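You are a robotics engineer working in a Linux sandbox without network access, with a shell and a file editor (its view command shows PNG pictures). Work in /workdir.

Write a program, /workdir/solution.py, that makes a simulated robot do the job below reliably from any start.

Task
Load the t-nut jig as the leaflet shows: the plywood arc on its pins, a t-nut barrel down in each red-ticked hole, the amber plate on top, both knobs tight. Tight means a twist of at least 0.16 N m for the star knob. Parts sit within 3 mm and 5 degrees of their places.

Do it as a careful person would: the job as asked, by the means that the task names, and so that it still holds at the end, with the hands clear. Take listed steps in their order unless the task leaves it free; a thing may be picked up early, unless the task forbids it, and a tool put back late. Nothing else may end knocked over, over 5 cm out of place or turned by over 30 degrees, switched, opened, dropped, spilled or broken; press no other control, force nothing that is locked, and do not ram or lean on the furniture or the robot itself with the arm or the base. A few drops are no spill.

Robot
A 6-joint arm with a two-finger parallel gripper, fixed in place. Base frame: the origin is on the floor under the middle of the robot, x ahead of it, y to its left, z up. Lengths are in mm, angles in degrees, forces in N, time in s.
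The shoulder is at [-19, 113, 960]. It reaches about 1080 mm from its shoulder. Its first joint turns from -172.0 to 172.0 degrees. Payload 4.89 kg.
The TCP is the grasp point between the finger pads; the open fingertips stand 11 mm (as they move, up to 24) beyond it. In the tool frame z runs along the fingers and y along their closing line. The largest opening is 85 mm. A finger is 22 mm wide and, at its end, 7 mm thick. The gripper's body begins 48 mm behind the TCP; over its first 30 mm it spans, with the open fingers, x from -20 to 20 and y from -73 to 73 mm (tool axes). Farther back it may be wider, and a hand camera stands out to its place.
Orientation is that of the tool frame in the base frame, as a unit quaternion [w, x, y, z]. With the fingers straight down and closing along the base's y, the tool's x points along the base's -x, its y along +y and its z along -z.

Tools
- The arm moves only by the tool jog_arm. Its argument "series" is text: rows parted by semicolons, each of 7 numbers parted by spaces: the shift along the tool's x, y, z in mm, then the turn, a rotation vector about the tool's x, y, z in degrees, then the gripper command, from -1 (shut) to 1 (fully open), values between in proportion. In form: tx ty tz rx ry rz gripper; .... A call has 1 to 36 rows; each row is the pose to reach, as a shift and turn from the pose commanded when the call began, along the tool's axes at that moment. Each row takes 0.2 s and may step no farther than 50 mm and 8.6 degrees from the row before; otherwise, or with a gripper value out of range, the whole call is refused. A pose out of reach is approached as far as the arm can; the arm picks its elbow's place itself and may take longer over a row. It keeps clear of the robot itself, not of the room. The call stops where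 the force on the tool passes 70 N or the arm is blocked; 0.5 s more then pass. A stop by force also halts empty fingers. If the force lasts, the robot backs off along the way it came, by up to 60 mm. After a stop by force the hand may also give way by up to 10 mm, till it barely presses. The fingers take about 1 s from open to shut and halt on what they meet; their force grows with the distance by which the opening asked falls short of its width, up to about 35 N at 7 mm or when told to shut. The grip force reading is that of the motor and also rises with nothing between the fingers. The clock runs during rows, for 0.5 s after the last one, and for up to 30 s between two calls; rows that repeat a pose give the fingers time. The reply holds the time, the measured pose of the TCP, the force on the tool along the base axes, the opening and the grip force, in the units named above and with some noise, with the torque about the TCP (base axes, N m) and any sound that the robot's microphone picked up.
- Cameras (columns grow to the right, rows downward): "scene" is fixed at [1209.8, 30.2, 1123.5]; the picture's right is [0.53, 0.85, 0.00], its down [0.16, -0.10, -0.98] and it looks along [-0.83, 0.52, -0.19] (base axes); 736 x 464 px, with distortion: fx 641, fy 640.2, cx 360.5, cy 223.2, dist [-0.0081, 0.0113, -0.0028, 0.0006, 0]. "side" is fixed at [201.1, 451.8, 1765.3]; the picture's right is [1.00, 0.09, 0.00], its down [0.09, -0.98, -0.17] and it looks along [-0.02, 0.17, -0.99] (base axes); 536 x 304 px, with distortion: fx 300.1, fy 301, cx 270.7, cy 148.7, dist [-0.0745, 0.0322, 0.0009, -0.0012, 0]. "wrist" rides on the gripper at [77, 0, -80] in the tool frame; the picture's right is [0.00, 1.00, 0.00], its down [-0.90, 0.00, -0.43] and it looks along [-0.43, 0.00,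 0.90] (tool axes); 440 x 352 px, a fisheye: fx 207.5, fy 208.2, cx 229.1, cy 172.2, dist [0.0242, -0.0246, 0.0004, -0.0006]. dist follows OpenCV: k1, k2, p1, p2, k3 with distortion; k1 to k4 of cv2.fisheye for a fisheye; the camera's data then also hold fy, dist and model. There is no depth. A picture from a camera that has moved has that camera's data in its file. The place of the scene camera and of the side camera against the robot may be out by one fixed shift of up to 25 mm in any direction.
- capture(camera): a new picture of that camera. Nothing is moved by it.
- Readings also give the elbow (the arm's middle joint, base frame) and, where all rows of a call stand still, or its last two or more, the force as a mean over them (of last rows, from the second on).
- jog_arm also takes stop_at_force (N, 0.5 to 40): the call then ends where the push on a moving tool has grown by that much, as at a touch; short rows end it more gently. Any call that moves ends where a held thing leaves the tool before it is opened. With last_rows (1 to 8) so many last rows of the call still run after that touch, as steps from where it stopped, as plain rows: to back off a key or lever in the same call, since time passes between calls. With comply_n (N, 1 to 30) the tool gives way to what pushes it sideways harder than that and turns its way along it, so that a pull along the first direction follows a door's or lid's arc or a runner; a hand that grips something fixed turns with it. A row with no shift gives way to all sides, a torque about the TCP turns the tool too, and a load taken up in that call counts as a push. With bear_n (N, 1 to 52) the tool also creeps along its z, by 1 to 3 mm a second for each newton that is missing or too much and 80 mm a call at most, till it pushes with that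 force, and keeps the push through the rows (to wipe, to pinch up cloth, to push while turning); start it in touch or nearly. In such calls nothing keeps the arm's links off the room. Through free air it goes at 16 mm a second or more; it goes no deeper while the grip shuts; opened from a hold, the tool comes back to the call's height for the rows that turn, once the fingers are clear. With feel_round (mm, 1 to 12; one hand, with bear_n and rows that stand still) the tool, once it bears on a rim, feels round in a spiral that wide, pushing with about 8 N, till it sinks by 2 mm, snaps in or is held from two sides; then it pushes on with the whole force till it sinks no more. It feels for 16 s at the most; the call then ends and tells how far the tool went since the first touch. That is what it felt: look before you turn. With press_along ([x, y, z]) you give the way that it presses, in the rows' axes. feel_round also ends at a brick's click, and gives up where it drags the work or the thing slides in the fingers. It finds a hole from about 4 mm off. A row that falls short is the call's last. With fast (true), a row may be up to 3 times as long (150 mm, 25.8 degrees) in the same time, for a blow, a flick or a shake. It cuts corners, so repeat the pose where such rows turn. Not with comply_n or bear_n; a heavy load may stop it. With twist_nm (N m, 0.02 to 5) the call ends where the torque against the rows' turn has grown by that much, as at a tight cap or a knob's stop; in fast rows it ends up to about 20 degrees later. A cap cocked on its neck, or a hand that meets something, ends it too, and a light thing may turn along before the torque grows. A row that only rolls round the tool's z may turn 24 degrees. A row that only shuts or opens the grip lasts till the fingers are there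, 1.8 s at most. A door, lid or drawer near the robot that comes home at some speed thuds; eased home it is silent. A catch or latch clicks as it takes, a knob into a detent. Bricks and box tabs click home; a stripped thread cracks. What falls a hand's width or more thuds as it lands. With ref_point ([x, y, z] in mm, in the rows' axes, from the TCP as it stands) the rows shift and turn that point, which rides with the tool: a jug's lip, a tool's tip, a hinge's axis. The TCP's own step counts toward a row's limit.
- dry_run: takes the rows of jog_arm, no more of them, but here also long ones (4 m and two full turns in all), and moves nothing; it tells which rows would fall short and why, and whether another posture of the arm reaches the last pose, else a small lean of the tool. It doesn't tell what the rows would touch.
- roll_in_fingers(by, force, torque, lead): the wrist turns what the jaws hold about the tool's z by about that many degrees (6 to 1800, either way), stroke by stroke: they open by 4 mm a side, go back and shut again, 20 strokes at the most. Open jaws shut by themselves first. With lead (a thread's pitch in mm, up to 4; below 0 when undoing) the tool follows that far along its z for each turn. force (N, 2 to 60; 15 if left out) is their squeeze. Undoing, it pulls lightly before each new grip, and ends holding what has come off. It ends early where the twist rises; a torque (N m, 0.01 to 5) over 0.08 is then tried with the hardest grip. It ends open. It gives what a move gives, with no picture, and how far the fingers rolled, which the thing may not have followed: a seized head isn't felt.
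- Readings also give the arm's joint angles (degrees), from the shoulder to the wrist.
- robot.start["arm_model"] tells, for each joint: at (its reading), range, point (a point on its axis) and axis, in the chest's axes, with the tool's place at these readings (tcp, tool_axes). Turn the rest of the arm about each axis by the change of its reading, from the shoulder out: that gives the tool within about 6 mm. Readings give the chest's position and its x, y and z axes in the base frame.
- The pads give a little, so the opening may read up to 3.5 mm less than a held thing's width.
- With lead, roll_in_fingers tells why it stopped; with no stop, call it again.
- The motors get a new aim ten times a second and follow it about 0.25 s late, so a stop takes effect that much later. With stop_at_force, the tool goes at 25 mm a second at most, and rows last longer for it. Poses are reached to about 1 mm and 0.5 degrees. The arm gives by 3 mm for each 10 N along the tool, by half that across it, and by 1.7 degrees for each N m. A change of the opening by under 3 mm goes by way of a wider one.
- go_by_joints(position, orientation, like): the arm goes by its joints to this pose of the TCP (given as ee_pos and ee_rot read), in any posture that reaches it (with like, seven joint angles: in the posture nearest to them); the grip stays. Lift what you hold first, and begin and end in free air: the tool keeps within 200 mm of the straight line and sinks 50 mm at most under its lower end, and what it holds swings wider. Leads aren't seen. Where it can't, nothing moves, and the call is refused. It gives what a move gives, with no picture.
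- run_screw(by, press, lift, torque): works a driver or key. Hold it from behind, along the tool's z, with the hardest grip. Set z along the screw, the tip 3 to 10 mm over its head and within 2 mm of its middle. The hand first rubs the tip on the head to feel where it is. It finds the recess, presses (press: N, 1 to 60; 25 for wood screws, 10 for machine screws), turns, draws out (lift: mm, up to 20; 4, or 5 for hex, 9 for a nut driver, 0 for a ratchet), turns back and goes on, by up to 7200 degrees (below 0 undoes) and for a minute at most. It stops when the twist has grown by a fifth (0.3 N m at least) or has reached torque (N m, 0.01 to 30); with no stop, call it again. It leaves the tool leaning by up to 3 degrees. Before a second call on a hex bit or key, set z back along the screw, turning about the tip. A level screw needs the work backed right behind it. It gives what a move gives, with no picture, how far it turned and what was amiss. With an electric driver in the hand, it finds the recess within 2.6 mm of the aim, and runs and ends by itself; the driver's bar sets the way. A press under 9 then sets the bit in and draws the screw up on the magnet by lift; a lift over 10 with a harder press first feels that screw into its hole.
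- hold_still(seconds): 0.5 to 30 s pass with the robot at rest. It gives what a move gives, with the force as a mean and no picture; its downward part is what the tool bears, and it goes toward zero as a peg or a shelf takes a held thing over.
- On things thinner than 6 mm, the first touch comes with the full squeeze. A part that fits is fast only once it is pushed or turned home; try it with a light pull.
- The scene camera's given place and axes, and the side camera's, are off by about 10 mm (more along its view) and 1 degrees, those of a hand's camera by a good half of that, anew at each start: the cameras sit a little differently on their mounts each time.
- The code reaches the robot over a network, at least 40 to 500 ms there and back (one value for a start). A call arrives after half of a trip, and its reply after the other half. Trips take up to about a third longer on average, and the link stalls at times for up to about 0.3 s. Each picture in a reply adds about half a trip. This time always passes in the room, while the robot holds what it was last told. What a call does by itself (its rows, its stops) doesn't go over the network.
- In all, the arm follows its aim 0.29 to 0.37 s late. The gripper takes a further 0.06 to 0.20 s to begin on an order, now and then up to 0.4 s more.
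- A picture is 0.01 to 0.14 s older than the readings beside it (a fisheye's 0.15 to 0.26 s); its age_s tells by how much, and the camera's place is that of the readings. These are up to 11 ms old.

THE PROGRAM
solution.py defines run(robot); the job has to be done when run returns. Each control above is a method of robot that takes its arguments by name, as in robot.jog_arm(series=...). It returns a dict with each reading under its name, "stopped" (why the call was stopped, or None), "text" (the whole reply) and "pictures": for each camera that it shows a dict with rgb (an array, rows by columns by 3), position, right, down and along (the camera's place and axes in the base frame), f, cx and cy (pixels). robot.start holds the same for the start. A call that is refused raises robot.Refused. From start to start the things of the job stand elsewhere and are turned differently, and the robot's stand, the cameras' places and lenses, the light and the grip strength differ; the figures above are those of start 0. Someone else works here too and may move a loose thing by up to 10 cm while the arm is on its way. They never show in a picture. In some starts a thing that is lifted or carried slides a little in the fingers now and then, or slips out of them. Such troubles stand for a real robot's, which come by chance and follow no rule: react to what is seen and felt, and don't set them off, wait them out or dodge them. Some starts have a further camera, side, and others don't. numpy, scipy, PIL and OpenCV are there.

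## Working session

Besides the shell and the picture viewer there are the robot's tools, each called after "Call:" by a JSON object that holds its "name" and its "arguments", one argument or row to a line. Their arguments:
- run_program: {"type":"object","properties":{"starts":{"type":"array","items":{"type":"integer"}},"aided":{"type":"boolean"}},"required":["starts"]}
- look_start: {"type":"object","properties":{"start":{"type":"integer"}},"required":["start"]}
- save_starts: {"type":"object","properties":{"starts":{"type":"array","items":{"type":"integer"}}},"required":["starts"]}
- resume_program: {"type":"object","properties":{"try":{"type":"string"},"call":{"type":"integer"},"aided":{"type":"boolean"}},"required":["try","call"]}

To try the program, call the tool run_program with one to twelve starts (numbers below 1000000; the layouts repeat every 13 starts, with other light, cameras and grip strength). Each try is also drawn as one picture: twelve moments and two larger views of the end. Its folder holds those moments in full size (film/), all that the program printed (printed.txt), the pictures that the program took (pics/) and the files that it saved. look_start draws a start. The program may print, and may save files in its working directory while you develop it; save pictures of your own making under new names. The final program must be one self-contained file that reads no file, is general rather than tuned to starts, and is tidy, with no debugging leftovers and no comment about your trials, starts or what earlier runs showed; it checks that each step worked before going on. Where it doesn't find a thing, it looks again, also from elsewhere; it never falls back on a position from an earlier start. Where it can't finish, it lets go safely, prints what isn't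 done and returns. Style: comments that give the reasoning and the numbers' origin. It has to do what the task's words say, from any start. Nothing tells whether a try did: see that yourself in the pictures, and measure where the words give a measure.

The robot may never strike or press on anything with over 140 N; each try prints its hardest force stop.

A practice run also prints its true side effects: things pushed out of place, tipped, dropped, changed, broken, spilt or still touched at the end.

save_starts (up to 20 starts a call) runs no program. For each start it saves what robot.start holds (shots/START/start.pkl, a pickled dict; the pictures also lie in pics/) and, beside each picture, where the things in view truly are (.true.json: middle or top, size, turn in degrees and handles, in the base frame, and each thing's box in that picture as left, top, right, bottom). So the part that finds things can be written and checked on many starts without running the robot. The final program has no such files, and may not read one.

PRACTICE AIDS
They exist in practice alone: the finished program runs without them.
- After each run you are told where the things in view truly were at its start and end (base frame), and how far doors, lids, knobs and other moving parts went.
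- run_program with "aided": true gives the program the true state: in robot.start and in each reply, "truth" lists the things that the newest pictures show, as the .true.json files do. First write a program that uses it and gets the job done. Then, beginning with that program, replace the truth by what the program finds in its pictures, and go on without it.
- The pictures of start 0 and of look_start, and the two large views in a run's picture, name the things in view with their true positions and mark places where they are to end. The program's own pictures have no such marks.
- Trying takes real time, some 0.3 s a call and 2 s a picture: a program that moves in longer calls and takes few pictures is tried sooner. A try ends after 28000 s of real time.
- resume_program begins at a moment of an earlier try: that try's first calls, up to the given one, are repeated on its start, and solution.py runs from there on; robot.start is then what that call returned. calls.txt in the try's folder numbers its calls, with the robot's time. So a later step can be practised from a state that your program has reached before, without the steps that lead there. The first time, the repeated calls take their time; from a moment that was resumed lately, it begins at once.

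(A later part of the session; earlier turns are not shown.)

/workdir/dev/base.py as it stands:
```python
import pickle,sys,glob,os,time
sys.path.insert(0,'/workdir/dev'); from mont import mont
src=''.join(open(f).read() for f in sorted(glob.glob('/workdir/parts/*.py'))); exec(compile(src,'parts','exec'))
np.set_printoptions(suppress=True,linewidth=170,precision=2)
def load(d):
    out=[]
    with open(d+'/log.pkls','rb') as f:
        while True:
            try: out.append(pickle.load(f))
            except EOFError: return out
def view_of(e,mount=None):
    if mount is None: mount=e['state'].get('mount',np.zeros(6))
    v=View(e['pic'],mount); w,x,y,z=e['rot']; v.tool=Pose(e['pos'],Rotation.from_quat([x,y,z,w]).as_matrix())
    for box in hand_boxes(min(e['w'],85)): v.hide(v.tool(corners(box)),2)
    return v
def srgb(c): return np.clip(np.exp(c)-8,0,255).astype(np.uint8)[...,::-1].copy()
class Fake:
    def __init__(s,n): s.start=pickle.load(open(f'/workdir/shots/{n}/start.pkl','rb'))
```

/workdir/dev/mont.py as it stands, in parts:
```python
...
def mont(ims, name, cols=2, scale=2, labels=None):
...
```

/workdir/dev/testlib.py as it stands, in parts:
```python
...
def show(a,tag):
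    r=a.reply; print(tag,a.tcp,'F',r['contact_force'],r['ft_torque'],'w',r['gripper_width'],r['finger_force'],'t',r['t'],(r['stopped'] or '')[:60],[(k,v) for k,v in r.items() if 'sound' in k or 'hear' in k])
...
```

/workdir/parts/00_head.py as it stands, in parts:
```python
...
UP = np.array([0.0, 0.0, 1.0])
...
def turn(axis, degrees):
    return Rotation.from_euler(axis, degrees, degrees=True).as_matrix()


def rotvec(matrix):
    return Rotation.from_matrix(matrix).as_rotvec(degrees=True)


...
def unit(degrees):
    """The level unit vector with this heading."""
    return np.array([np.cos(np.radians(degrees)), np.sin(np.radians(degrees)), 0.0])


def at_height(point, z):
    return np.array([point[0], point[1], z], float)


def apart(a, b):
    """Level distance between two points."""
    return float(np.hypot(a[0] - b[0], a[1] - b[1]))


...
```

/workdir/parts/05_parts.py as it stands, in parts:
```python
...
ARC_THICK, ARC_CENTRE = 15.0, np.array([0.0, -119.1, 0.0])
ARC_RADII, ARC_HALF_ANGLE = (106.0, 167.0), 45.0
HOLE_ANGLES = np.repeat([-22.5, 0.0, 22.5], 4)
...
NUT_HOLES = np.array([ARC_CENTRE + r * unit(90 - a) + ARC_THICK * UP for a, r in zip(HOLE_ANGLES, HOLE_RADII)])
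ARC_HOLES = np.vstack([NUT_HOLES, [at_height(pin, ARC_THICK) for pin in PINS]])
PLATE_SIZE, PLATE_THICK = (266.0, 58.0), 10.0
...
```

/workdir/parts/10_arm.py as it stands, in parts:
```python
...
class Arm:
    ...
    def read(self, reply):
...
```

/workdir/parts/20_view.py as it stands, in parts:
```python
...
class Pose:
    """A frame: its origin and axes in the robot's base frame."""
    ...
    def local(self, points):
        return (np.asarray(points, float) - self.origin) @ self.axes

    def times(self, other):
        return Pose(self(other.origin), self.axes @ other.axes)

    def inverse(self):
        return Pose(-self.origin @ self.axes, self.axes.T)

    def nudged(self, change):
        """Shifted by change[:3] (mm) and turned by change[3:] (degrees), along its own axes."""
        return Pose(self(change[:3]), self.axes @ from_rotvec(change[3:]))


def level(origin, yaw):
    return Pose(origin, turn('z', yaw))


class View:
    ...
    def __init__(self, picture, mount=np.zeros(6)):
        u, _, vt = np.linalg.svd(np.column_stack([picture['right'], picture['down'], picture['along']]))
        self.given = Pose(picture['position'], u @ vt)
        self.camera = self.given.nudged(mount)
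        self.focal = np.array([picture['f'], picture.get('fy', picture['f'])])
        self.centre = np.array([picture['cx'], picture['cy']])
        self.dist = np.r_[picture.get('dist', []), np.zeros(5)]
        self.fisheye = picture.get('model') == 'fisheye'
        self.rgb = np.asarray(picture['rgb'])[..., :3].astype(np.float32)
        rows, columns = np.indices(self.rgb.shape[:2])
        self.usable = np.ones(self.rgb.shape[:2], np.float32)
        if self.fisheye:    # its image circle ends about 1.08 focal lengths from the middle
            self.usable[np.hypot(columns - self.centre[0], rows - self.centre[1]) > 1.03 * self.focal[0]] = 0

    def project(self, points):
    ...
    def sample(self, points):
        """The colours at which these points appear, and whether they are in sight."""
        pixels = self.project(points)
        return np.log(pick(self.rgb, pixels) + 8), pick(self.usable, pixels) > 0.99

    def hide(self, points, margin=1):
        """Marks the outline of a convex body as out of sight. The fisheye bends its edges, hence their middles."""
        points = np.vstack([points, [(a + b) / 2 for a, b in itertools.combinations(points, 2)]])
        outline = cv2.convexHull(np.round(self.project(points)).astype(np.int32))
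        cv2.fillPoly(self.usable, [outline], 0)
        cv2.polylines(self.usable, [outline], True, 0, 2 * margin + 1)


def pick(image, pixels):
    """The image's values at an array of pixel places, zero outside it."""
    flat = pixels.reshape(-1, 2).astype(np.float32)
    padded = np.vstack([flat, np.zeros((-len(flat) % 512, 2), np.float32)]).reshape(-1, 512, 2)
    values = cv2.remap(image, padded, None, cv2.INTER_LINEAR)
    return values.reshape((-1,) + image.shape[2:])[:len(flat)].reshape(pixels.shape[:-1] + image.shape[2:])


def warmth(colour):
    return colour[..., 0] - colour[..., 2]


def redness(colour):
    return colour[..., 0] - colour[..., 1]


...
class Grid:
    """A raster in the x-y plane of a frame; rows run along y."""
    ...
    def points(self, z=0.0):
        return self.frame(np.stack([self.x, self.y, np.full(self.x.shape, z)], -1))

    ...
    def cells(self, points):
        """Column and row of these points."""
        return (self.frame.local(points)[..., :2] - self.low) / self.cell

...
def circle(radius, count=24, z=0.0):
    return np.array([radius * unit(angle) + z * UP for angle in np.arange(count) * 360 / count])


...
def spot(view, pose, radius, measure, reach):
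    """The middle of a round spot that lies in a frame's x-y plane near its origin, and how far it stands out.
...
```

View /workdir/v/m.png

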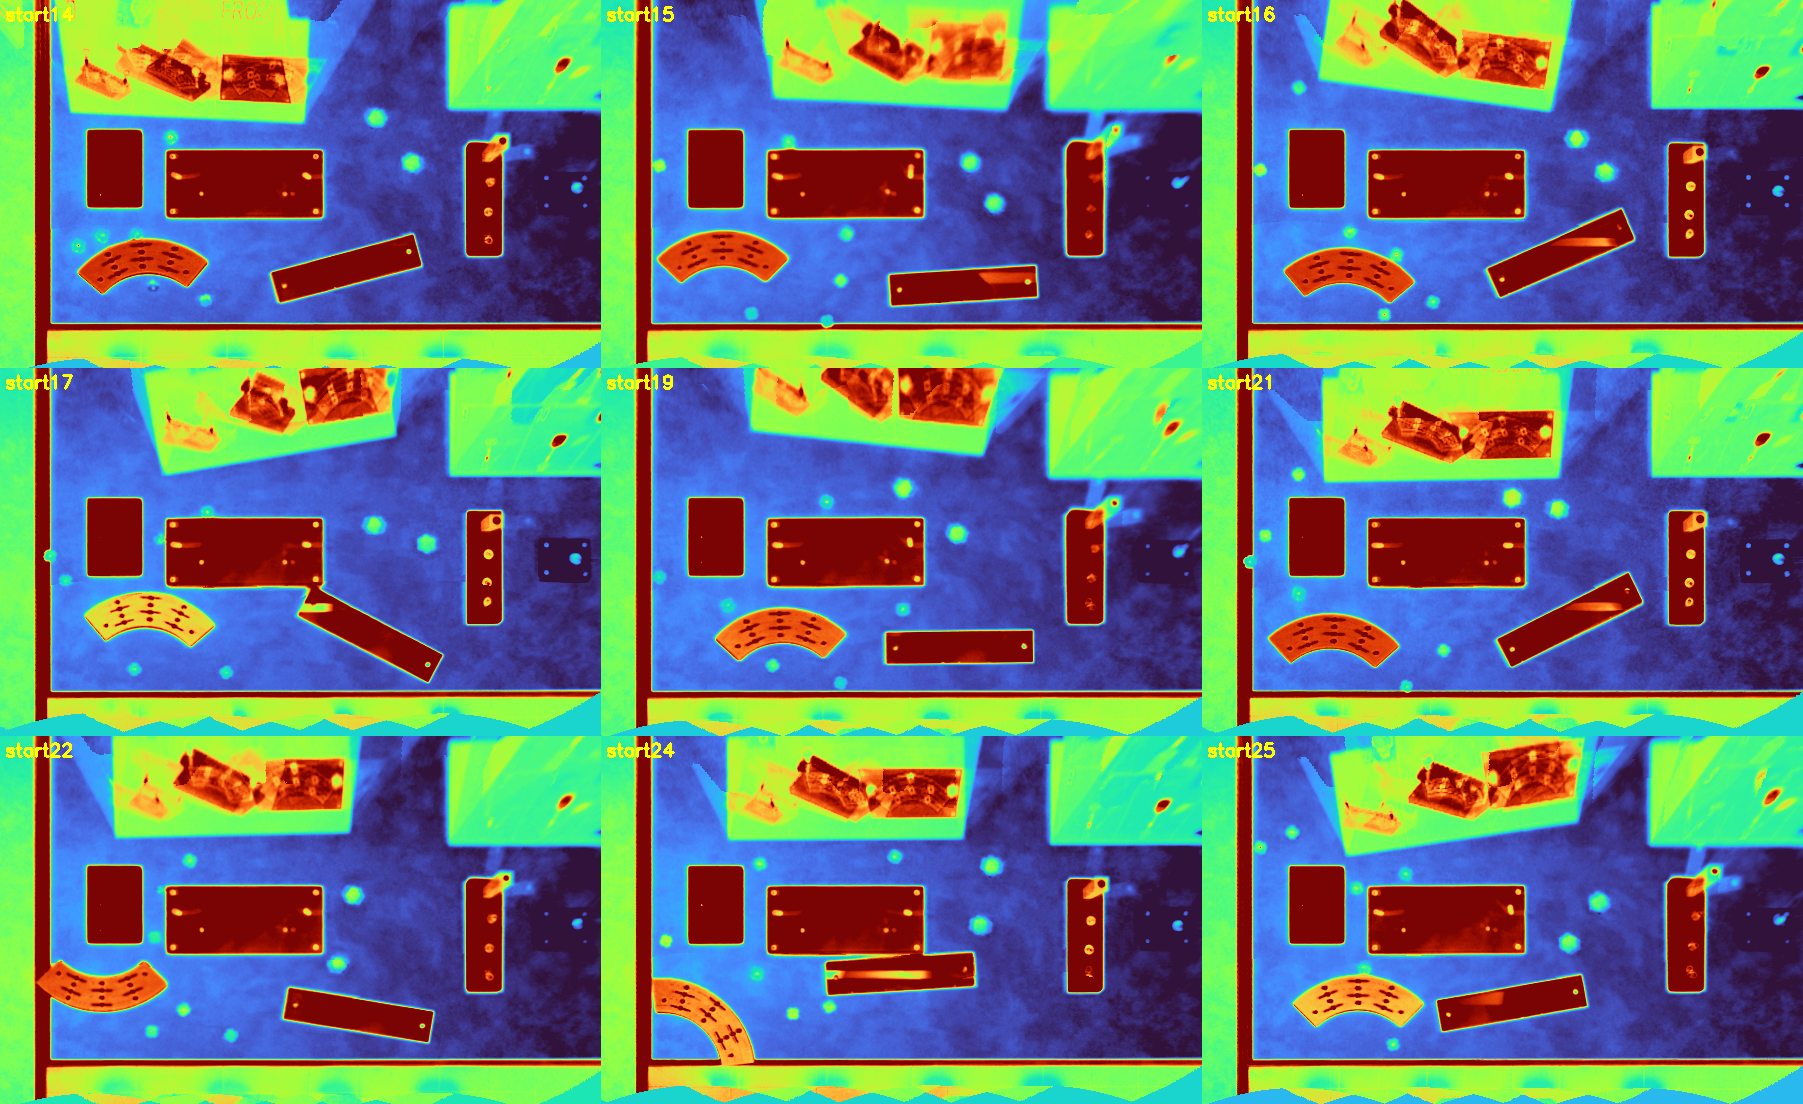

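```bash
cd /workdir; cat > dev/s5.py <<'E'
exec(open('/workdir/dev/base.py').read())
ims=[]
for d,names in (('runs/012_start21',['drilled','amber']),('runs/012_start24',['amber'])):
  L=load(d)
  for n in names:
    for e in [e for e in L if e['tag'].startswith(n)]:
        t=[t for t in e['truth'] if t['name'].startswith(n)][0]; v=view_of(e)
        g=Grid(level(at_height(t['centre'],740),t['yaw']),(-145,145),(-52,52),0.32)
        c,s=v.sample(g.points(15 if n=='drilled' else 10)); ims.append(srgb(c*(0.9+0.1*s[...,None]))[::-1])
mont(ims,'v/m.png',2,1)
ims=[]
for d in ('runs/012_start16','runs/012_start18','runs/012_start15','runs/012_start21'):
  L=load(d)
  for e in [e for e in L if e['tag'].startswith('star')]:
        c=np.array(e['tag'].split()[-2:],float); v=view_of(e)
        g=Grid(level(at_height(c,740),0),(-28,28),(-28,28),0.25)
        c,s=v.sample(g.points(26)); ims.append((255*(srgb(c)[::-1]/255)**.6).astype(np.uint8))
mont(ims,'v/n.png',8,1)
E
python3 dev/s5.py
```

```text
(no output)
```

View /workdir/v/m.png

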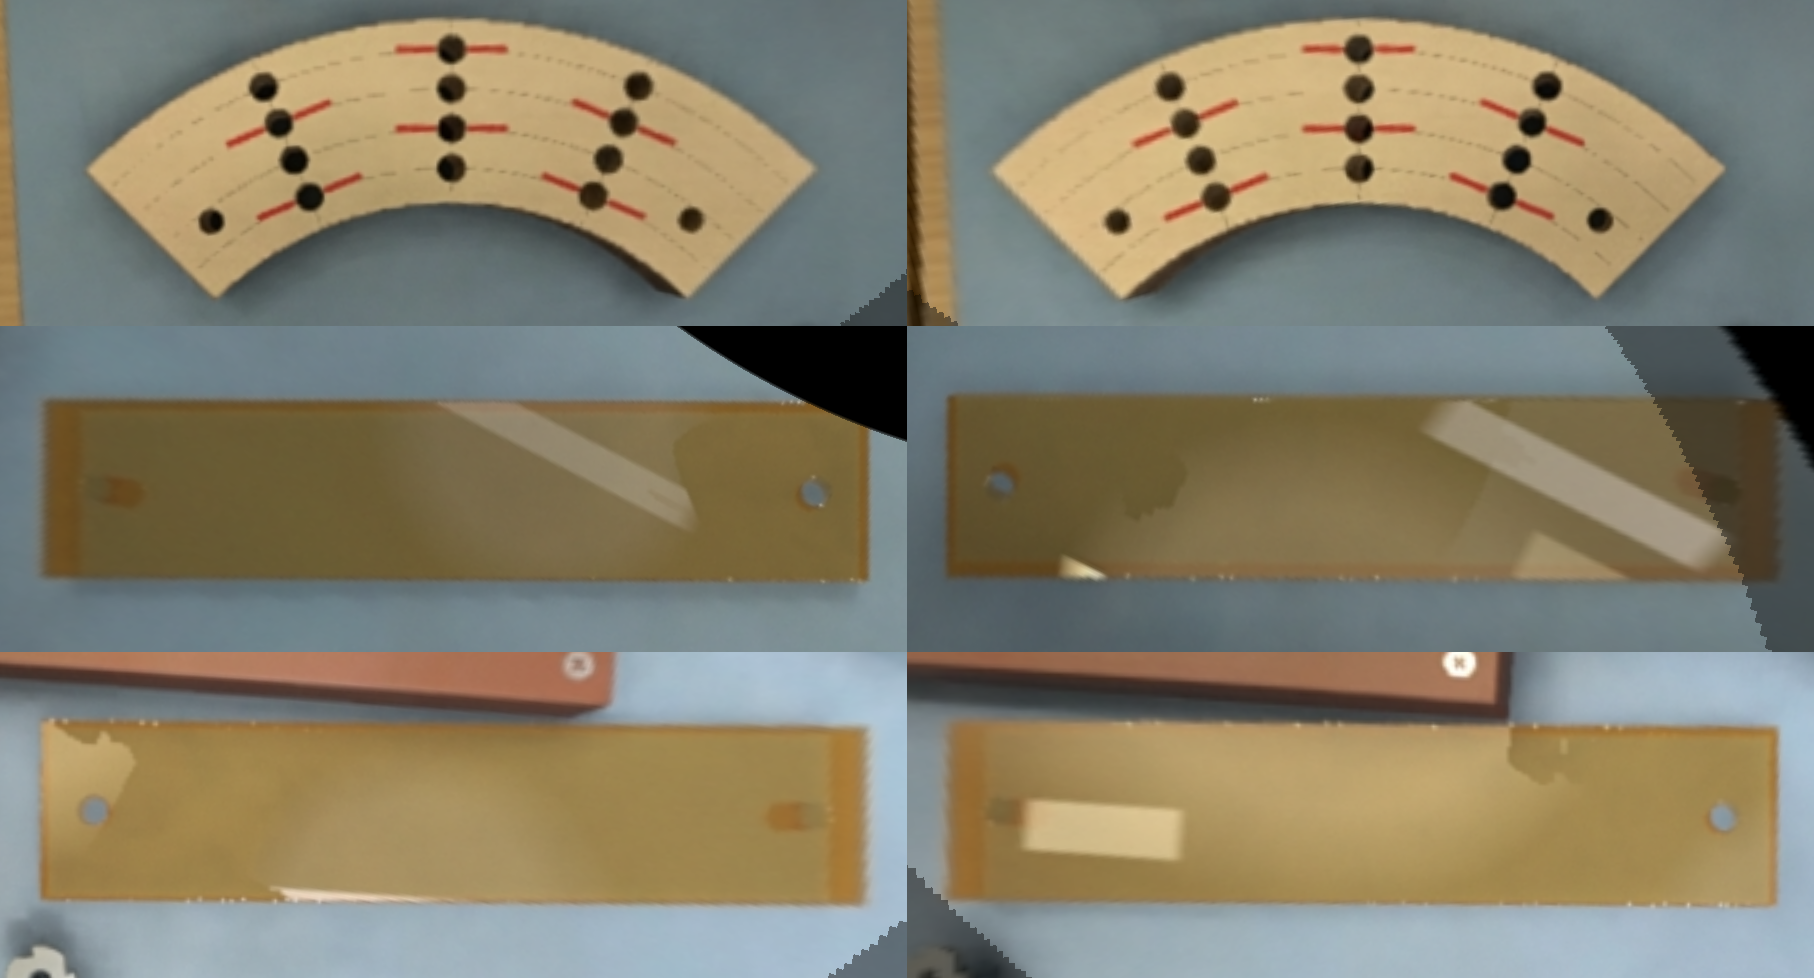

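View /workdir/v/n.png

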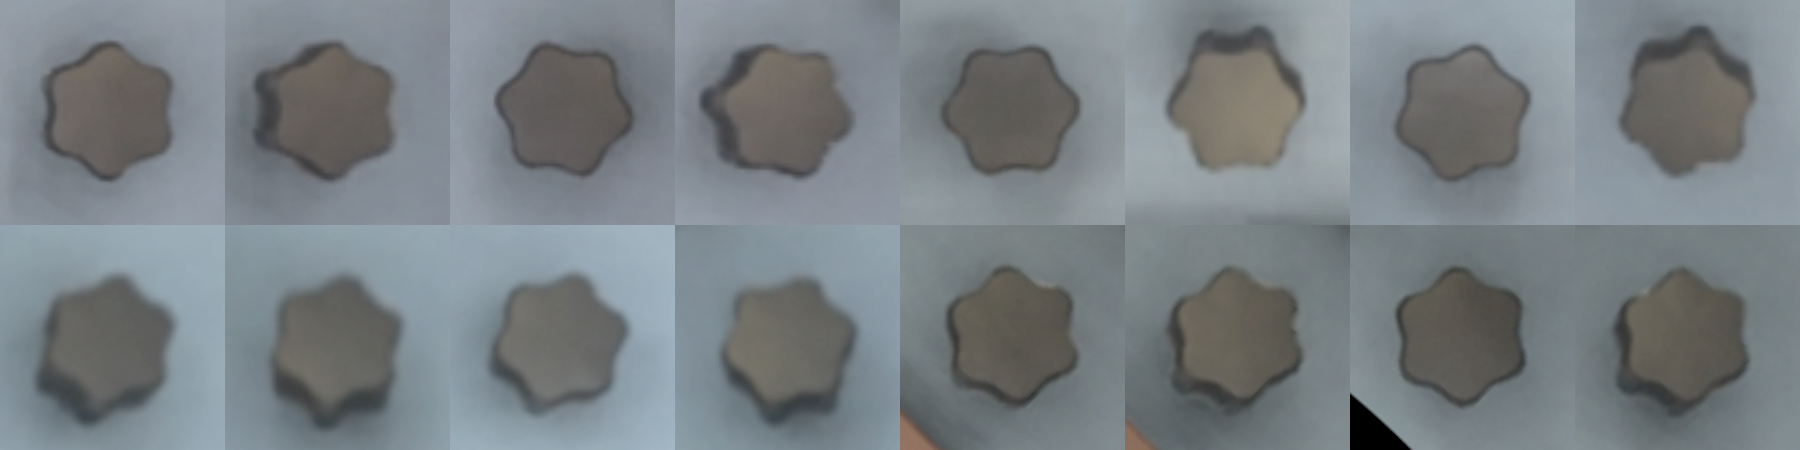

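```bash
cd /workdir; cat > parts/40_fit.py <<'E'


# ------------------------------------------------------------------------------------------------ measuring a part
# A sighting says: the part's point p lies level with the seen place q along the direction m. An edge gives one
# sighting, a hole two. The part's pose is then the one that fits all sightings from all pictures.

def directions(vectors):
    return vectors / np.linalg.norm(vectors, axis=-1, keepdims=True)


def adjust(pose, expected, slack, sightings):
    """The pose that fits the sightings, and their errors in mm. `slack` is how far (mm and degrees, along the part's
    own axes) it may be from the expected pose."""
    points, places, normals, is_edge = (np.concatenate(column) for column in zip(*sightings))

    def errors(values):
        # Blur moves every edge the same little way inward or outward; the last value takes that up.
        return ((expected.nudged(values[:6])(points) - places) * normals).sum(axis=1) + values[6] * is_edge

    def misfit(values):
        scaled = errors(values) / 0.3
        return np.r_[np.sign(scaled) * np.sqrt(np.log1p(scaled ** 2)), values / np.r_[slack, 0.3]]

    change = expected.inverse().times(pose)
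    values = least_squares(misfit, np.r_[change.origin, rotvec(change.axes), 0.0]).x
    return expected.nudged(values[:6]), errors(values)


def sight_edges(view, pose, points, normals, step_of, reach):
    """Sightings of the strongest edge within reach of each of these points; `step_of` rates a change of colour."""
    places, outward = pose(points), normals @ pose.axes.T
    offsets = np.arange(-reach - 1.2, reach + 1.3, 0.2)
    colour, seen = view.sample(places[:, None] + offsets[:, None] * outward[:, None])
    slope = ndimage.gaussian_filter1d(colour, 3.0, axis=1, order=1) / 0.2
    best = step_of(slope)[:, 6:-6].argmax(axis=1) + 6
    found = places + offsets[best, None] * outward
    across = directions(np.cross(np.cross(pose.axes[:, 2], outward), found - view.camera.origin))
    across *= np.sign((across * outward).sum(axis=1))[:, None]
    # Grain alone makes slopes of up to 0.015 a mm. A best place at the end of the search is no edge either.
    good = (step_of(slope)[np.arange(len(best)), best] > 0.025) & (best > 6) & (best < len(offsets) - 7)
    visible = seen.all(axis=1)
    good &= visible
    return (points[good], found[good], across[good], np.ones(good.sum())), int(visible.sum())


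def silhouette(view, pose, outline, normals, low, high):
    """The outline of an upright prism as a camera sees it: the lower edge of sides that face it, else the upper."""
    facing = ((pose.local(view.camera.origin) - outline) * normals).sum(axis=1) > 0
    return outline + np.where(facing, low, high)[:, None] * UP, normals


def trace(views, pose, contour, step_of, slack, reaches):
    """Fits a part's contour to the edges in the pictures. Returns its pose and the share of the contour that fits."""
    expected, share = pose, 0.0
    for reach in reaches:
        results = [sight_edges(view, pose, *contour(view, pose), step_of, reach) for view in views]
        visible = sum(count for _, count in results)
        if sum(len(sightings[0]) for sightings, _ in results) < 10:
            return pose, 0.0
        pose, errors = adjust(pose, expected, slack, [sightings for sightings, _ in results])
        share = (np.abs(errors) < 0.6).sum() / visible
    return pose, share


def fit_arc(views, pose, slack, reaches=(5.0, 2.0)):
    """The arc's pose from its holes, and the share of the holes in sight that fit it.

    The holes are sought in the red channel, where the ticks beside them hardly show."""
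    expected, share = pose, 0.0
    for reach in reaches:
        sightings, visible = [], 0
        for view, hole in itertools.product(views, ARC_HOLES):
            middle, contrast = spot(view, Pose(pose(hole), pose.axes), HOLE_RADIUS, lambda colour: -colour[..., 0], reach)
            visible += middle is not None
            if contrast > 0.2:
                ray = directions(middle - view.camera.origin)
                across = directions(np.cross(ray, pose.axes[:, 0]))
                sightings.append((np.array([hole] * 2), np.array([middle] * 2), np.array([across, np.cross(ray, across)]), np.zeros(2)))
        if len(sightings) < 6:
            return pose, 0.0
        pose, errors = adjust(pose, expected, slack, sightings)
        share = (np.hypot(errors[::2], errors[1::2]) < 0.7).sum() / visible
    return pose, share


def ticked_holes(views, arc):
    """The holes with a red line on either side. The lines run along the arc, out to 18 mm from the hole."""
    ticked = []
    for hole, angle in zip(NUT_HOLES, HOLE_ANGLES):
        line = hole + np.outer([-15, -12, -9, 9, 12, 15], unit(-angle))
        steps = []
        for view in views:
            (on, seen), (outer, _), (inner, _) = (view.sample(arc(line + side * unit(90 - angle))) for side in (0, 4.5, -4.5))
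            steps += list((redness(on) - np.minimum(redness(outer), redness(inner)))[seen])
        if steps and np.median(steps) > 0.15:
            ticked.append(hole)
    return ticked


def plate_contour(view, pose):
    (length, width), points, normals = PLATE_SIZE, [], []
    for side in (-1, 1):
        points += [(x, side * width / 2, 0) for x in np.linspace(-length / 2 + 5, length / 2 - 5, 33)]
        points += [(side * length / 2, y, 0) for y in np.linspace(-width / 2 + 4, width / 2 - 4, 14)]
        normals += [(0, side, 0)] * 33 + [(side, 0, 0)] * 14
    return silhouette(view, pose, np.array(points, float), np.array(normals, float), 0.0, PLATE_THICK)


def fit_plate(views, pose, slack, reaches=(5.0, 2.5, 1.5)):
    """Whatever lies under the amber plate looks warmer through it."""
    return trace(views, pose, plate_contour, lambda slope: -warmth(slope), slack, reaches)


def knob_contour(view, pose):
    angles = np.radians(np.arange(0, 360, 7.5))
    radial = np.stack([np.cos(angles), np.sin(angles), 0 * angles], 1)
    radii, lobes = 15.6 + 1.6 * np.cos(6 * angles), 6 * 1.6 * np.sin(6 * angles)
    normals = directions(radial * radii[:, None] + np.cross(UP, radial) * lobes[:, None])
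    return silhouette(view, pose, radial * radii[:, None], normals, KNOB_HEIGHT - 12.0, KNOB_HEIGHT - 1.0)


def fit_knob(views, pose, slack, reaches=(5.0, 2.5, 1.5)):
    """The black head has a sheen, but is always poorer in blue than the bench. Its lobes' turn is found by trial."""
    def step_of(slope):
        return slope[..., 2]

    fits = [trace(views, pose.nudged([0, 0, 0, 0, 0, yaw]), knob_contour, step_of, slack, reaches) for yaw in (0, 20, 40)]
    return max(fits, key=lambda fit: fit[1])


def any_step(slope):
    return np.linalg.norm(slope, axis=-1) / np.sqrt(3)


def flange_contour(view, pose):
    radial = circle(1.0, 36)
    rim, normals = silhouette(view, pose, FLANGE_RADIUS * radial, radial, NUT_HEIGHT - FLANGE_THICK, NUT_HEIGHT)
    return np.vstack([rim, circle(BORE_RADIUS, 18, NUT_HEIGHT)]), np.vstack([normals, -circle(1.0, 18)])


def fit_flange(views, pose, slack, reaches=(2.0, 1.2)):
    """A nut that shows its flange's face. Steel mirrors the room, so its edges may step either way."""
    return trace(views, pose, flange_contour, any_step, slack, reaches)


def nut_edges(camera):
    """The edges of a nut that a camera at this place (in the nut's frame) sees: points 2 mm apart, and their tangents."""
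    ring, small = circle(1.0, 34), circle(1.0, 12)
    side = directions(np.cross(UP, camera)) * BARREL_RADIUS
    barrel = np.array([k * side + z * UP for k in (-1, 1) for z in np.arange(1.0, NUT_HEIGHT - 3, 2.0)])
    points = [FLANGE_RADIUS * ring + (NUT_HEIGHT - FLANGE_THICK / 2) * UP, barrel]
    tangents = [np.cross(UP, ring), np.tile(UP, (len(barrel), 1))]
    if camera[2] > NUT_HEIGHT:
        far = small[small @ camera > 0]
        points += [BORE_RADIUS * small + NUT_HEIGHT * UP, BARREL_RADIUS * far]
        tangents += [np.cross(UP, small), np.cross(UP, far)]
    else:
        points += [BARREL_RADIUS * small]
        tangents += [np.cross(UP, small)]
    points, tangents = np.vstack(points), np.vstack(tangents)
    # What lies below the flange is hidden where the line of sight passes through it.
    share = (NUT_HEIGHT - points[:, 2:]) / (camera[2] - points[:, 2:])
    crossing = points + share * (camera - points)
    hidden = (camera[2] > NUT_HEIGHT) & (points[:, 2] < NUT_HEIGHT - 2) & (np.hypot(crossing[:, 0], crossing[:, 1]) < FLANGE_RADIUS)
    return points[~hidden], tangents[~hidden]


def nut_pose(place, tilt, bearing):
    """A nut at rest with its middle over `place`, tilted so that its barrel points to this bearing."""
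    axes = turn('z', bearing) @ turn('y', -tilt)
    middle = {0: NUT_HEIGHT / 2, TIPPED: 7.0, 180: NUT_HEIGHT / 2}[tilt]
    return Pose(place + middle * UP - axes[:, 2] * NUT_HEIGHT / 2, axes)


def nut_scores(views, pose, shifts):
    """How well the pictures' edges follow a nut at this pose, for each of these shifts: 1 for a point on a sharp edge."""
    total = np.zeros(len(shifts))
    for view in views:
        points, tangents = nut_edges(pose.local(view.camera.origin))
        along = directions(view.project(pose(points + 0.1 * tangents)) - view.project(pose(points)))
        xx, xy, yy = np.moveaxis(pick(view.slopes(), view.project(pose(points) + shifts[:, None])), -1, 0)
        lengthwise = xx * along[:, 0] ** 2 + 2 * xy * along[:, 0] * along[:, 1] + yy * along[:, 1] ** 2
        crosswise = xx + yy - lengthwise
        # A step of 0.03 a pixel counts half. Clutter, which changes along the contour as much as across, counts nothing.
        total += ((crosswise - lengthwise) / (xx + yy + 0.03 ** 2)).sum(axis=1)
    return total / len(views)


def fit_nut(views, place, reach):
    """The nut near a place on some level surface: its pose, its tilt (upright, tipped or flange down) and its score."""
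    offsets = np.arange(-reach, reach + 0.1, 1.25)
    shifts = np.array([(x, y, 0) for x in offsets for y in offsets if np.hypot(x, y) <= reach])
    trials = []
    for tilt, bearing in [(0, 0), (180, 0)] + [(TIPPED, bearing) for bearing in range(0, 360, 15)]:
        scores = nut_scores(views, nut_pose(place, tilt, bearing), shifts)
        trials.append((scores.max(), tilt, np.r_[shifts[scores.argmax(), :2], bearing / 8]))
    fits = []
    for _, tilt, values in sorted(trials, key=lambda trial: -trial[0])[:5]:
        def pose_of(values):        # 8 degrees of bearing move the rim about as far as a mm of shift
            return nut_pose(place + np.r_[values[:2], 0], tilt, 8 * values[2] * (tilt == TIPPED))

        best = minimize(lambda values: -nut_scores(views, pose_of(values), np.zeros((1, 3)))[0], values, method='Nelder-Mead',
                        options={'initial_simplex': values + 0.7 * np.vstack([np.zeros(3), np.eye(3)]), 'xatol': 0.05, 'fatol': 0.05})
        fits.append((pose_of(best.x), tilt, -best.fun))
    return max(fits, key=lambda fit: fit[2])
E
python3 - <<'E'
p='/workdir/parts/05_parts.py'; s=open(p).read()
s=s.replace("ARC_RADII, ARC_HALF_ANGLE = (106.0, 167.0), 45.0","ARC_RADII, ARC_HALF_ANGLE, HOLE_RADIUS = (108.0, 166.5), 45.0, 4.4")
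s+='''KNOB_RADIUS, KNOB_HEIGHT = 17.5, 26.0

# A nut's frame lies in the end of its barrel, with z toward the flange.
NUT_HEIGHT, FLANGE_RADIUS, FLANGE_THICK, BARREL_RADIUS, BORE_RADIUS = 15.3, 11.0, 1.5, 4.0, 3.3
TIPPED = 63                             # the tilt of a nut that lies on its flange's rim and its barrel's end
'''
open(p,'w').write(s)
p='/workdir/parts/20_view.py'; s=open(p).read()
s=s.replace('''    def hide(self''','''    def slopes(self):
        """Per pixel, the products xx, xy and yy of the colour's slopes, summed over the channels."""
        if self.tensor is None:
            dy, dx = (ndimage.gaussian_filter(np.log(self.rgb + 8), (0.8, 0.8, 0), order=order) for order in ((1, 0, 0), (0, 1, 0)))
            self.tensor = np.stack([dx * dx, dx * dy, dy * dy], -1).mean(axis=2) * self.usable[..., None]
        return self.tensor

    def hide(self''')
s=s.replace("        if self.fisheye:    # its","        self.tensor = None\n        if self.fisheye:    # its")
open(p,'w').write(s)
E
cat > dev/f1.py <<'E'
exec(open('/workdir/dev/base.py').read())
rng=np.random.default_rng(0); ims=[]; lab=[]
LY=(20,20,.2,.1,.1,20)
for d in sorted(glob.glob('runs/011*')+glob.glob('runs/012*')):
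    L=load(d); jig=level(*L[-1]['state']['jig']); out=d[-7:]
    for tag in dict.fromkeys(e['tag'] for e in L):
        if tag in('find','survey'): continue
        E=[e for e in L if e['tag']==tag]; V=[view_of(e) for e in E]; c=np.array(tag.split()[-2:],float)
        t=[t for e in E for t in e['truth'] if apart(t['centre'],c)<2][0]; c=at_height(c,jig.origin[2]); off=np.r_[rng.normal(0,1.5,2),0]
        if sys.argv[1]=='nut' and tag.startswith('long'):
            t0=time.time(); pose,tilt,score=fit_nut(V,c+2*off,12); mid=pose([0,0,7.65])
            s=' | %d/%d %.0f e%.1f'%(tilt,t['tilt'],score,apart(mid,c))
            if tilt==0:
                p,sh=fit_flange(V,pose,(5,5,3,.1,.1,.1)); singles=[fit_flange([v],pose,(5,5,.05,.1,.1,.1))[0].origin for v in V]
                s+=' sh%.2f z%.1f sd%.2f'%(sh,p.origin[2]-c[2],np.std(singles,0)[:2].max())
            out+=s
            if t['tilt']>10 or tilt:
                for v in V:
                    g=Grid(level(c,jig.yaw),(-25,25),(-25,25),0.25); im=srgb(v.sample(g.points(8))[0])
                    P=pose(nut_edges(pose.local(v.camera.origin))[0]); C=v.camera.origin; P=C+(P-C)*((c[2]+8-C[2])/(P[:,2:]-C[2]))
                    for q in g.cells(P): cv2.circle(im,tuple(np.round(q).astype(int)),1,(0,255,0),-1)
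                    ims.append(im[::-1]); lab.append('%s %d %.0f'%(d[-2:],tilt,score))
        if sys.argv[1]=='other':
          if tag.startswith('star'):
            p,sh=fit_knob(V,Pose(c+off),(20,20,3,.1,.1,30)); singles=[fit_knob([v],Pose(c+off),(20,20,.05,.1,.1,30))[0].origin for v in V]
            out+=' | knob e%.1f sh%.2f z%.1f d%.2f'%(apart(p.origin,c),sh,p.origin[2]-c[2],apart(*singles))
          if tag.startswith('amber'):
            p,sh=fit_plate(V,level(c+off,t['yaw']+.7),(20,20,3,.1,.1,20)); singles=[fit_plate([v],level(c+off,t['yaw']+.7),LY)[0] for v in V]
            out+=' | plate e%.1f sh%.2f z%.1f d%.2f %.2f'%(apart(p.origin,c),sh,p.origin[2]-c[2],apart(*[s.origin for s in singles]),singles[0].yaw-singles[1].yaw)
          if tag.startswith('drill'):
            p0=level(c+off,t['yaw']+.7).nudged([0,-2.3,0,0,0,0]); p,sh=fit_arc(V,p0,(20,20,3,.1,.1,20)); singles=[fit_arc([v],p0,LY)[0] for v in V]
            out+=' | arc %s sh%.2f z%.1f d%.2f %.2f t%d'%(p.local(c)[:2].round(1),sh,p.origin[2]-c[2],apart(*[s.origin for s in singles]),singles[0].yaw-singles[1].yaw,len(ticked_holes(V,p)))
    print(out)
if ims: mont(ims,'v/n.png',9,1,lab)
E
(time python3 dev/f1.py nut > v/a.txt 2>&1 &  time python3 dev/f1.py other; wait; cat v/a.txt)
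```

```text
_start0 | arc [-0.6  3.5] sh1.00 z-0.2 d0.35 0.12 t6 | knob e0.6 sh0.89 z0.3 d0.38 | plate e0.6 sh0.84 z-1.1 d0.65 0.07
_start1 | arc [0.4 3.2] sh1.00 z-0.1 d0.05 0.08 t6 | plate e0.8 sh0.98 z-1.1 d0.23 -0.00
start14 | arc [0.4 3.7] sh1.00 z-0.1 d0.15 0.11 t6 | plate e1.3 sh0.98 z-0.8 d0.39 0.04 | knob e2.1 sh0.88 z2.9 d0.25 | knob e1.0 sh0.81 z-1.0 d0.44
start15 | arc [0.2 3.5] sh1.00 z-0.1 d0.23 0.10 t6 | plate e0.4 sh0.93 z-1.0 d0.23 0.08 | knob e0.4 sh0.85 z-0.5 d0.12 | knob e0.4 sh0.88 z-0.8 d0.19
start16 | arc [-0.   2.9] sh1.00 z0.0 d0.16 0.06 t6 | plate e0.7 sh0.97 z-0.3 d0.26 -0.01 | knob e0.2 sh0.90 z-1.2 d0.33 | knob e0.7 sh0.84 z-0.8 d0.70
start17 | arc [0.3 2.6] sh1.00 z-0.1 d0.14 0.07 t6 | plate e0.3 sh0.72 z-0.6 d0.86 -0.18 | knob e0.2 sh0.90 z-0.3 d0.24 | knob e0.6 sh0.84 z-0.2 d0.42
start18 | arc [-0.3  3. ] sh1.00 z0.0 d0.25 0.09 t6 | knob e0.8 sh0.95 z-0.2 d0.08 | plate e0.4 sh0.87 z-1.5 d0.47 0.09 | knob e0.2 sh0.92 z-0.5 d0.39
start19 | arc [0.6 3.7] sh1.00 z-0.1 d0.14 0.07 t6 | knob e2.3 sh0.90 z2.6 d0.09 | knob e0.1 sh0.83 z-1.3 d0.41 | plate e0.7 sh0.86 z-1.2 d0.42 0.10
start20 | arc [-0.7  2.7] sh1.00 z-0.3 d0.45 0.05 t6 | knob e1.0 sh0.86 z-2.0 d0.43 | plate e1.4 sh0.97 z-1.2 d0.43 0.09 | knob e1.1 sh0.78 z-1.6 d0.44
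start21 | arc [0.6 1.7] sh1.00 z-0.3 d0.28 0.08 t6 | knob e0.7 sh0.86 z0.8 d0.17 | knob e0.6 sh0.91 z-0.3 d0.19 | plate e0.5 sh0.97 z-0.8 d0.35 -0.03
start22 | arc [0.3 2.3] sh1.00 z0.0 d0.20 0.09 t6 | knob e0.4 sh0.83 z0.8 d0.15 | knob e0.5 sh0.76 z-0.7 d0.20 | plate e0.5 sh0.87 z-1.2 d0.29 0.12
start23 | arc [-0.8  2.7] sh1.00 z-0.1 d0.08 0.11 t6 | plate e0.6 sh0.89 z-1.5 d0.12 0.15 | knob e1.1 sh0.82 z-2.6 d0.62 | knob e0.3 sh0.75 z-1.6 d0.45
start24 | arc [-0.7  2.4] sh1.00 z-0.3 d0.60 0.01 t6 | plate e0.9 sh0.89 z-1.3 d0.25 0.11 | knob e0.1 sh0.91 z-0.1 d0.20 | knob e1.1 sh0.85 z-0.4 d0.22
start25 | arc [-0.2  3.1] sh1.00 z-0.6 d0.47 0.11 t6 | plate e0.5 sh0.88 z-0.8 d0.39 0.01 | knob e0.7 sh0.82 z-1.2 d0.25 | knob e0.2 sh0.90 z-0.5 d0.25
_start0 | 0/0 32 e0.4 sh0.67 z-0.2 sd0.13 | 0/0 32 e0.9 sh0.61 z-0.6 sd0.10 | 0/0 31 e0.9 sh0.62 z-0.2 sd0.31 | 0/0 32 e0.7 sh0.67 z-0.4 sd0.08 | 63/63 23 e1.1 | 63/62 24 e1.4
_start1 | 0/0 32 e0.7 sh0.67 z0.1 sd0.15 | 0/0 33 e0.5 sh0.69 z0.1 sd0.10 | 0/0 31 e0.4 sh0.66 z-0.2 sd0.26 | 63/63 29 e0.9 | 0/0 34 e1.1 sh0.75 z-0.4 sd0.08 | 180/180 26 e0.4
start14 | 0/0 32 e1.4 sh0.66 z-0.1 sd0.19 | 0/0 32 e0.6 sh0.64 z0.1 sd0.10 | 0/0 31 e0.5 sh0.65 z-0.5 sd0.24 | 63/63 33 e7.9 | 0/0 33 e1.3 sh0.83 z-0.0 sd0.16 | 180/180 26 e1.4
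start15 | 0/0 32 e0.9 sh0.53 z0.5 sd0.22 | 0/0 31 e0.4 sh0.48 z0.7 sd0.24 | 0/0 33 e0.5 sh0.73 z-0.1 sd0.14 | 0/0 31 e0.5 sh0.57 z-1.7 sd0.17 | 0/0 31 e0.5 sh0.49 z0.6 sd0.21 | 180/0 32 e0.4
start16 | 0/0 31 e0.8 sh0.68 z0.1 sd0.41 | 0/0 34 e0.8 sh0.75 z-0.1 sd0.18 | 0/0 32 e0.3 sh0.62 z-0.1 sd0.13 | 0/0 32 e0.6 sh0.62 z-0.3 sd0.08 | 0/0 33 e0.2 sh0.60 z-0.3 sd0.17 | 0/0 30 e0.5 sh0.56 z-0.3 sd0.18
start17 | 0/0 25 e0.8 sh0.81 z-0.2 sd0.14 | 0/0 31 e1.1 sh0.65 z-0.3 sd0.10 | 0/0 31 e0.2 sh0.57 z0.1 sd0.23 | 63/63 21 e0.1 | 0/0 34 e1.1 sh0.80 z-0.6 sd0.17 | 0/0 30 e0.3 sh0.59 z-0.1 sd0.15
start18 | 0/0 33 e0.8 sh0.76 z-1.0 sd0.18 | 0/0 26 e0.4 sh0.74 z-0.3 sd0.18 | 0/0 32 e0.5 sh0.59 z0.4 sd0.17 | 0/0 28 e0.3 sh0.77 z0.5 sd0.30 | 0/0 32 e0.7 sh0.62 z-0.3 sd0.15 | 0/0 31 e0.8 sh0.59 z-0.1 sd0.12
start19 | 0/0 32 e1.0 sh0.57 z0.4 sd0.19 | 0/0 32 e1.0 sh0.65 z0.2 sd0.13 | 0/0 31 e0.6 sh0.57 z0.1 sd0.14 | 0/0 33 e1.3 sh0.75 z-0.6 sd0.18 | 0/0 31 e1.0 sh0.57 z0.6 sd0.25 | 0/0 30 e0.8 sh0.60 z-0.3 sd0.16
start20 | 180/0 34 e0.6 | 0/0 29 e1.2 sh0.74 z-0.5 sd0.21 | 0/0 32 e0.6 sh0.68 z0.4 sd0.18 | 0/0 31 e0.6 sh0.71 z-0.5 sd0.06 | 0/0 34 e0.8 sh0.77 z-0.3 sd0.10 | 0/0 32 e1.0 sh0.64 z-0.1 sd0.27
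start21 | 0/0 33 e0.2 sh0.67 z-0.0 sd0.15 | 0/0 33 e0.4 sh0.69 z-0.2 sd0.11 | 0/0 33 e1.0 sh0.70 z0.2 sd0.12 | 0/0 32 e0.7 sh0.67 z-0.6 sd0.14 | 0/0 32 e0.8 sh0.64 z-0.6 sd0.28 | 0/0 32 e1.0 sh0.72 z-0.6 sd0.14
start22 | 180/0 30 e0.1 | 0/0 34 e0.5 sh0.60 z-0.2 sd0.11 | 63/63 22 e8.8 | 180/0 32 e0.3 | 0/0 33 e0.1 sh0.72 z-0.1 sd0.11 | 180/0 32 e0.6
start23 | 0/0 33 e0.9 sh0.58 z0.2 sd0.15 | 0/0 33 e0.6 sh0.57 z0.7 sd0.29 | 0/0 36 e0.5 sh0.77 z-0.8 sd0.10 | 0/0 32 e0.2 sh0.70 z-0.6 sd0.20 | 0/0 33 e0.4 sh0.74 z-0.6 sd0.06 | 63/63 19 e1.0
start24 | 0/0 31 e0.4 sh0.61 z0.7 sd0.17 | 0/0 31 e0.3 sh0.62 z-0.8 sd0.42 | 0/0 33 e0.3 sh0.78 z-0.2 sd0.12 | 0/0 31 e0.5 sh0.61 z-0.6 sd0.11 | 0/0 32 e1.0 sh0.60 z-0.8 sd0.21 | 0/0 34 e0.7 sh0.73 z-0.2 sd0.15
start25 | 0/0 30 e0.6 sh0.79 z-0.4 sd0.15 | 0/0 32 e0.5 sh0.72 z-0.3 sd0.10 | 0/0 33 e0.8 sh0.73 z-0.2 sd0.16 | 0/0 32 e0.2 sh0.65 z-0.0 sd0.23 | 0/0 31 e0.5 sh0.61 z-1.0 sd0.13 | 0/0 32 e0.3 sh0.79 z-0.5 sd0.07
real	0m50.798s
user	0m40.014s
sys	0m5.474s

real	1m48.050s
user	1m41.589s
sys	0m2.328s
```

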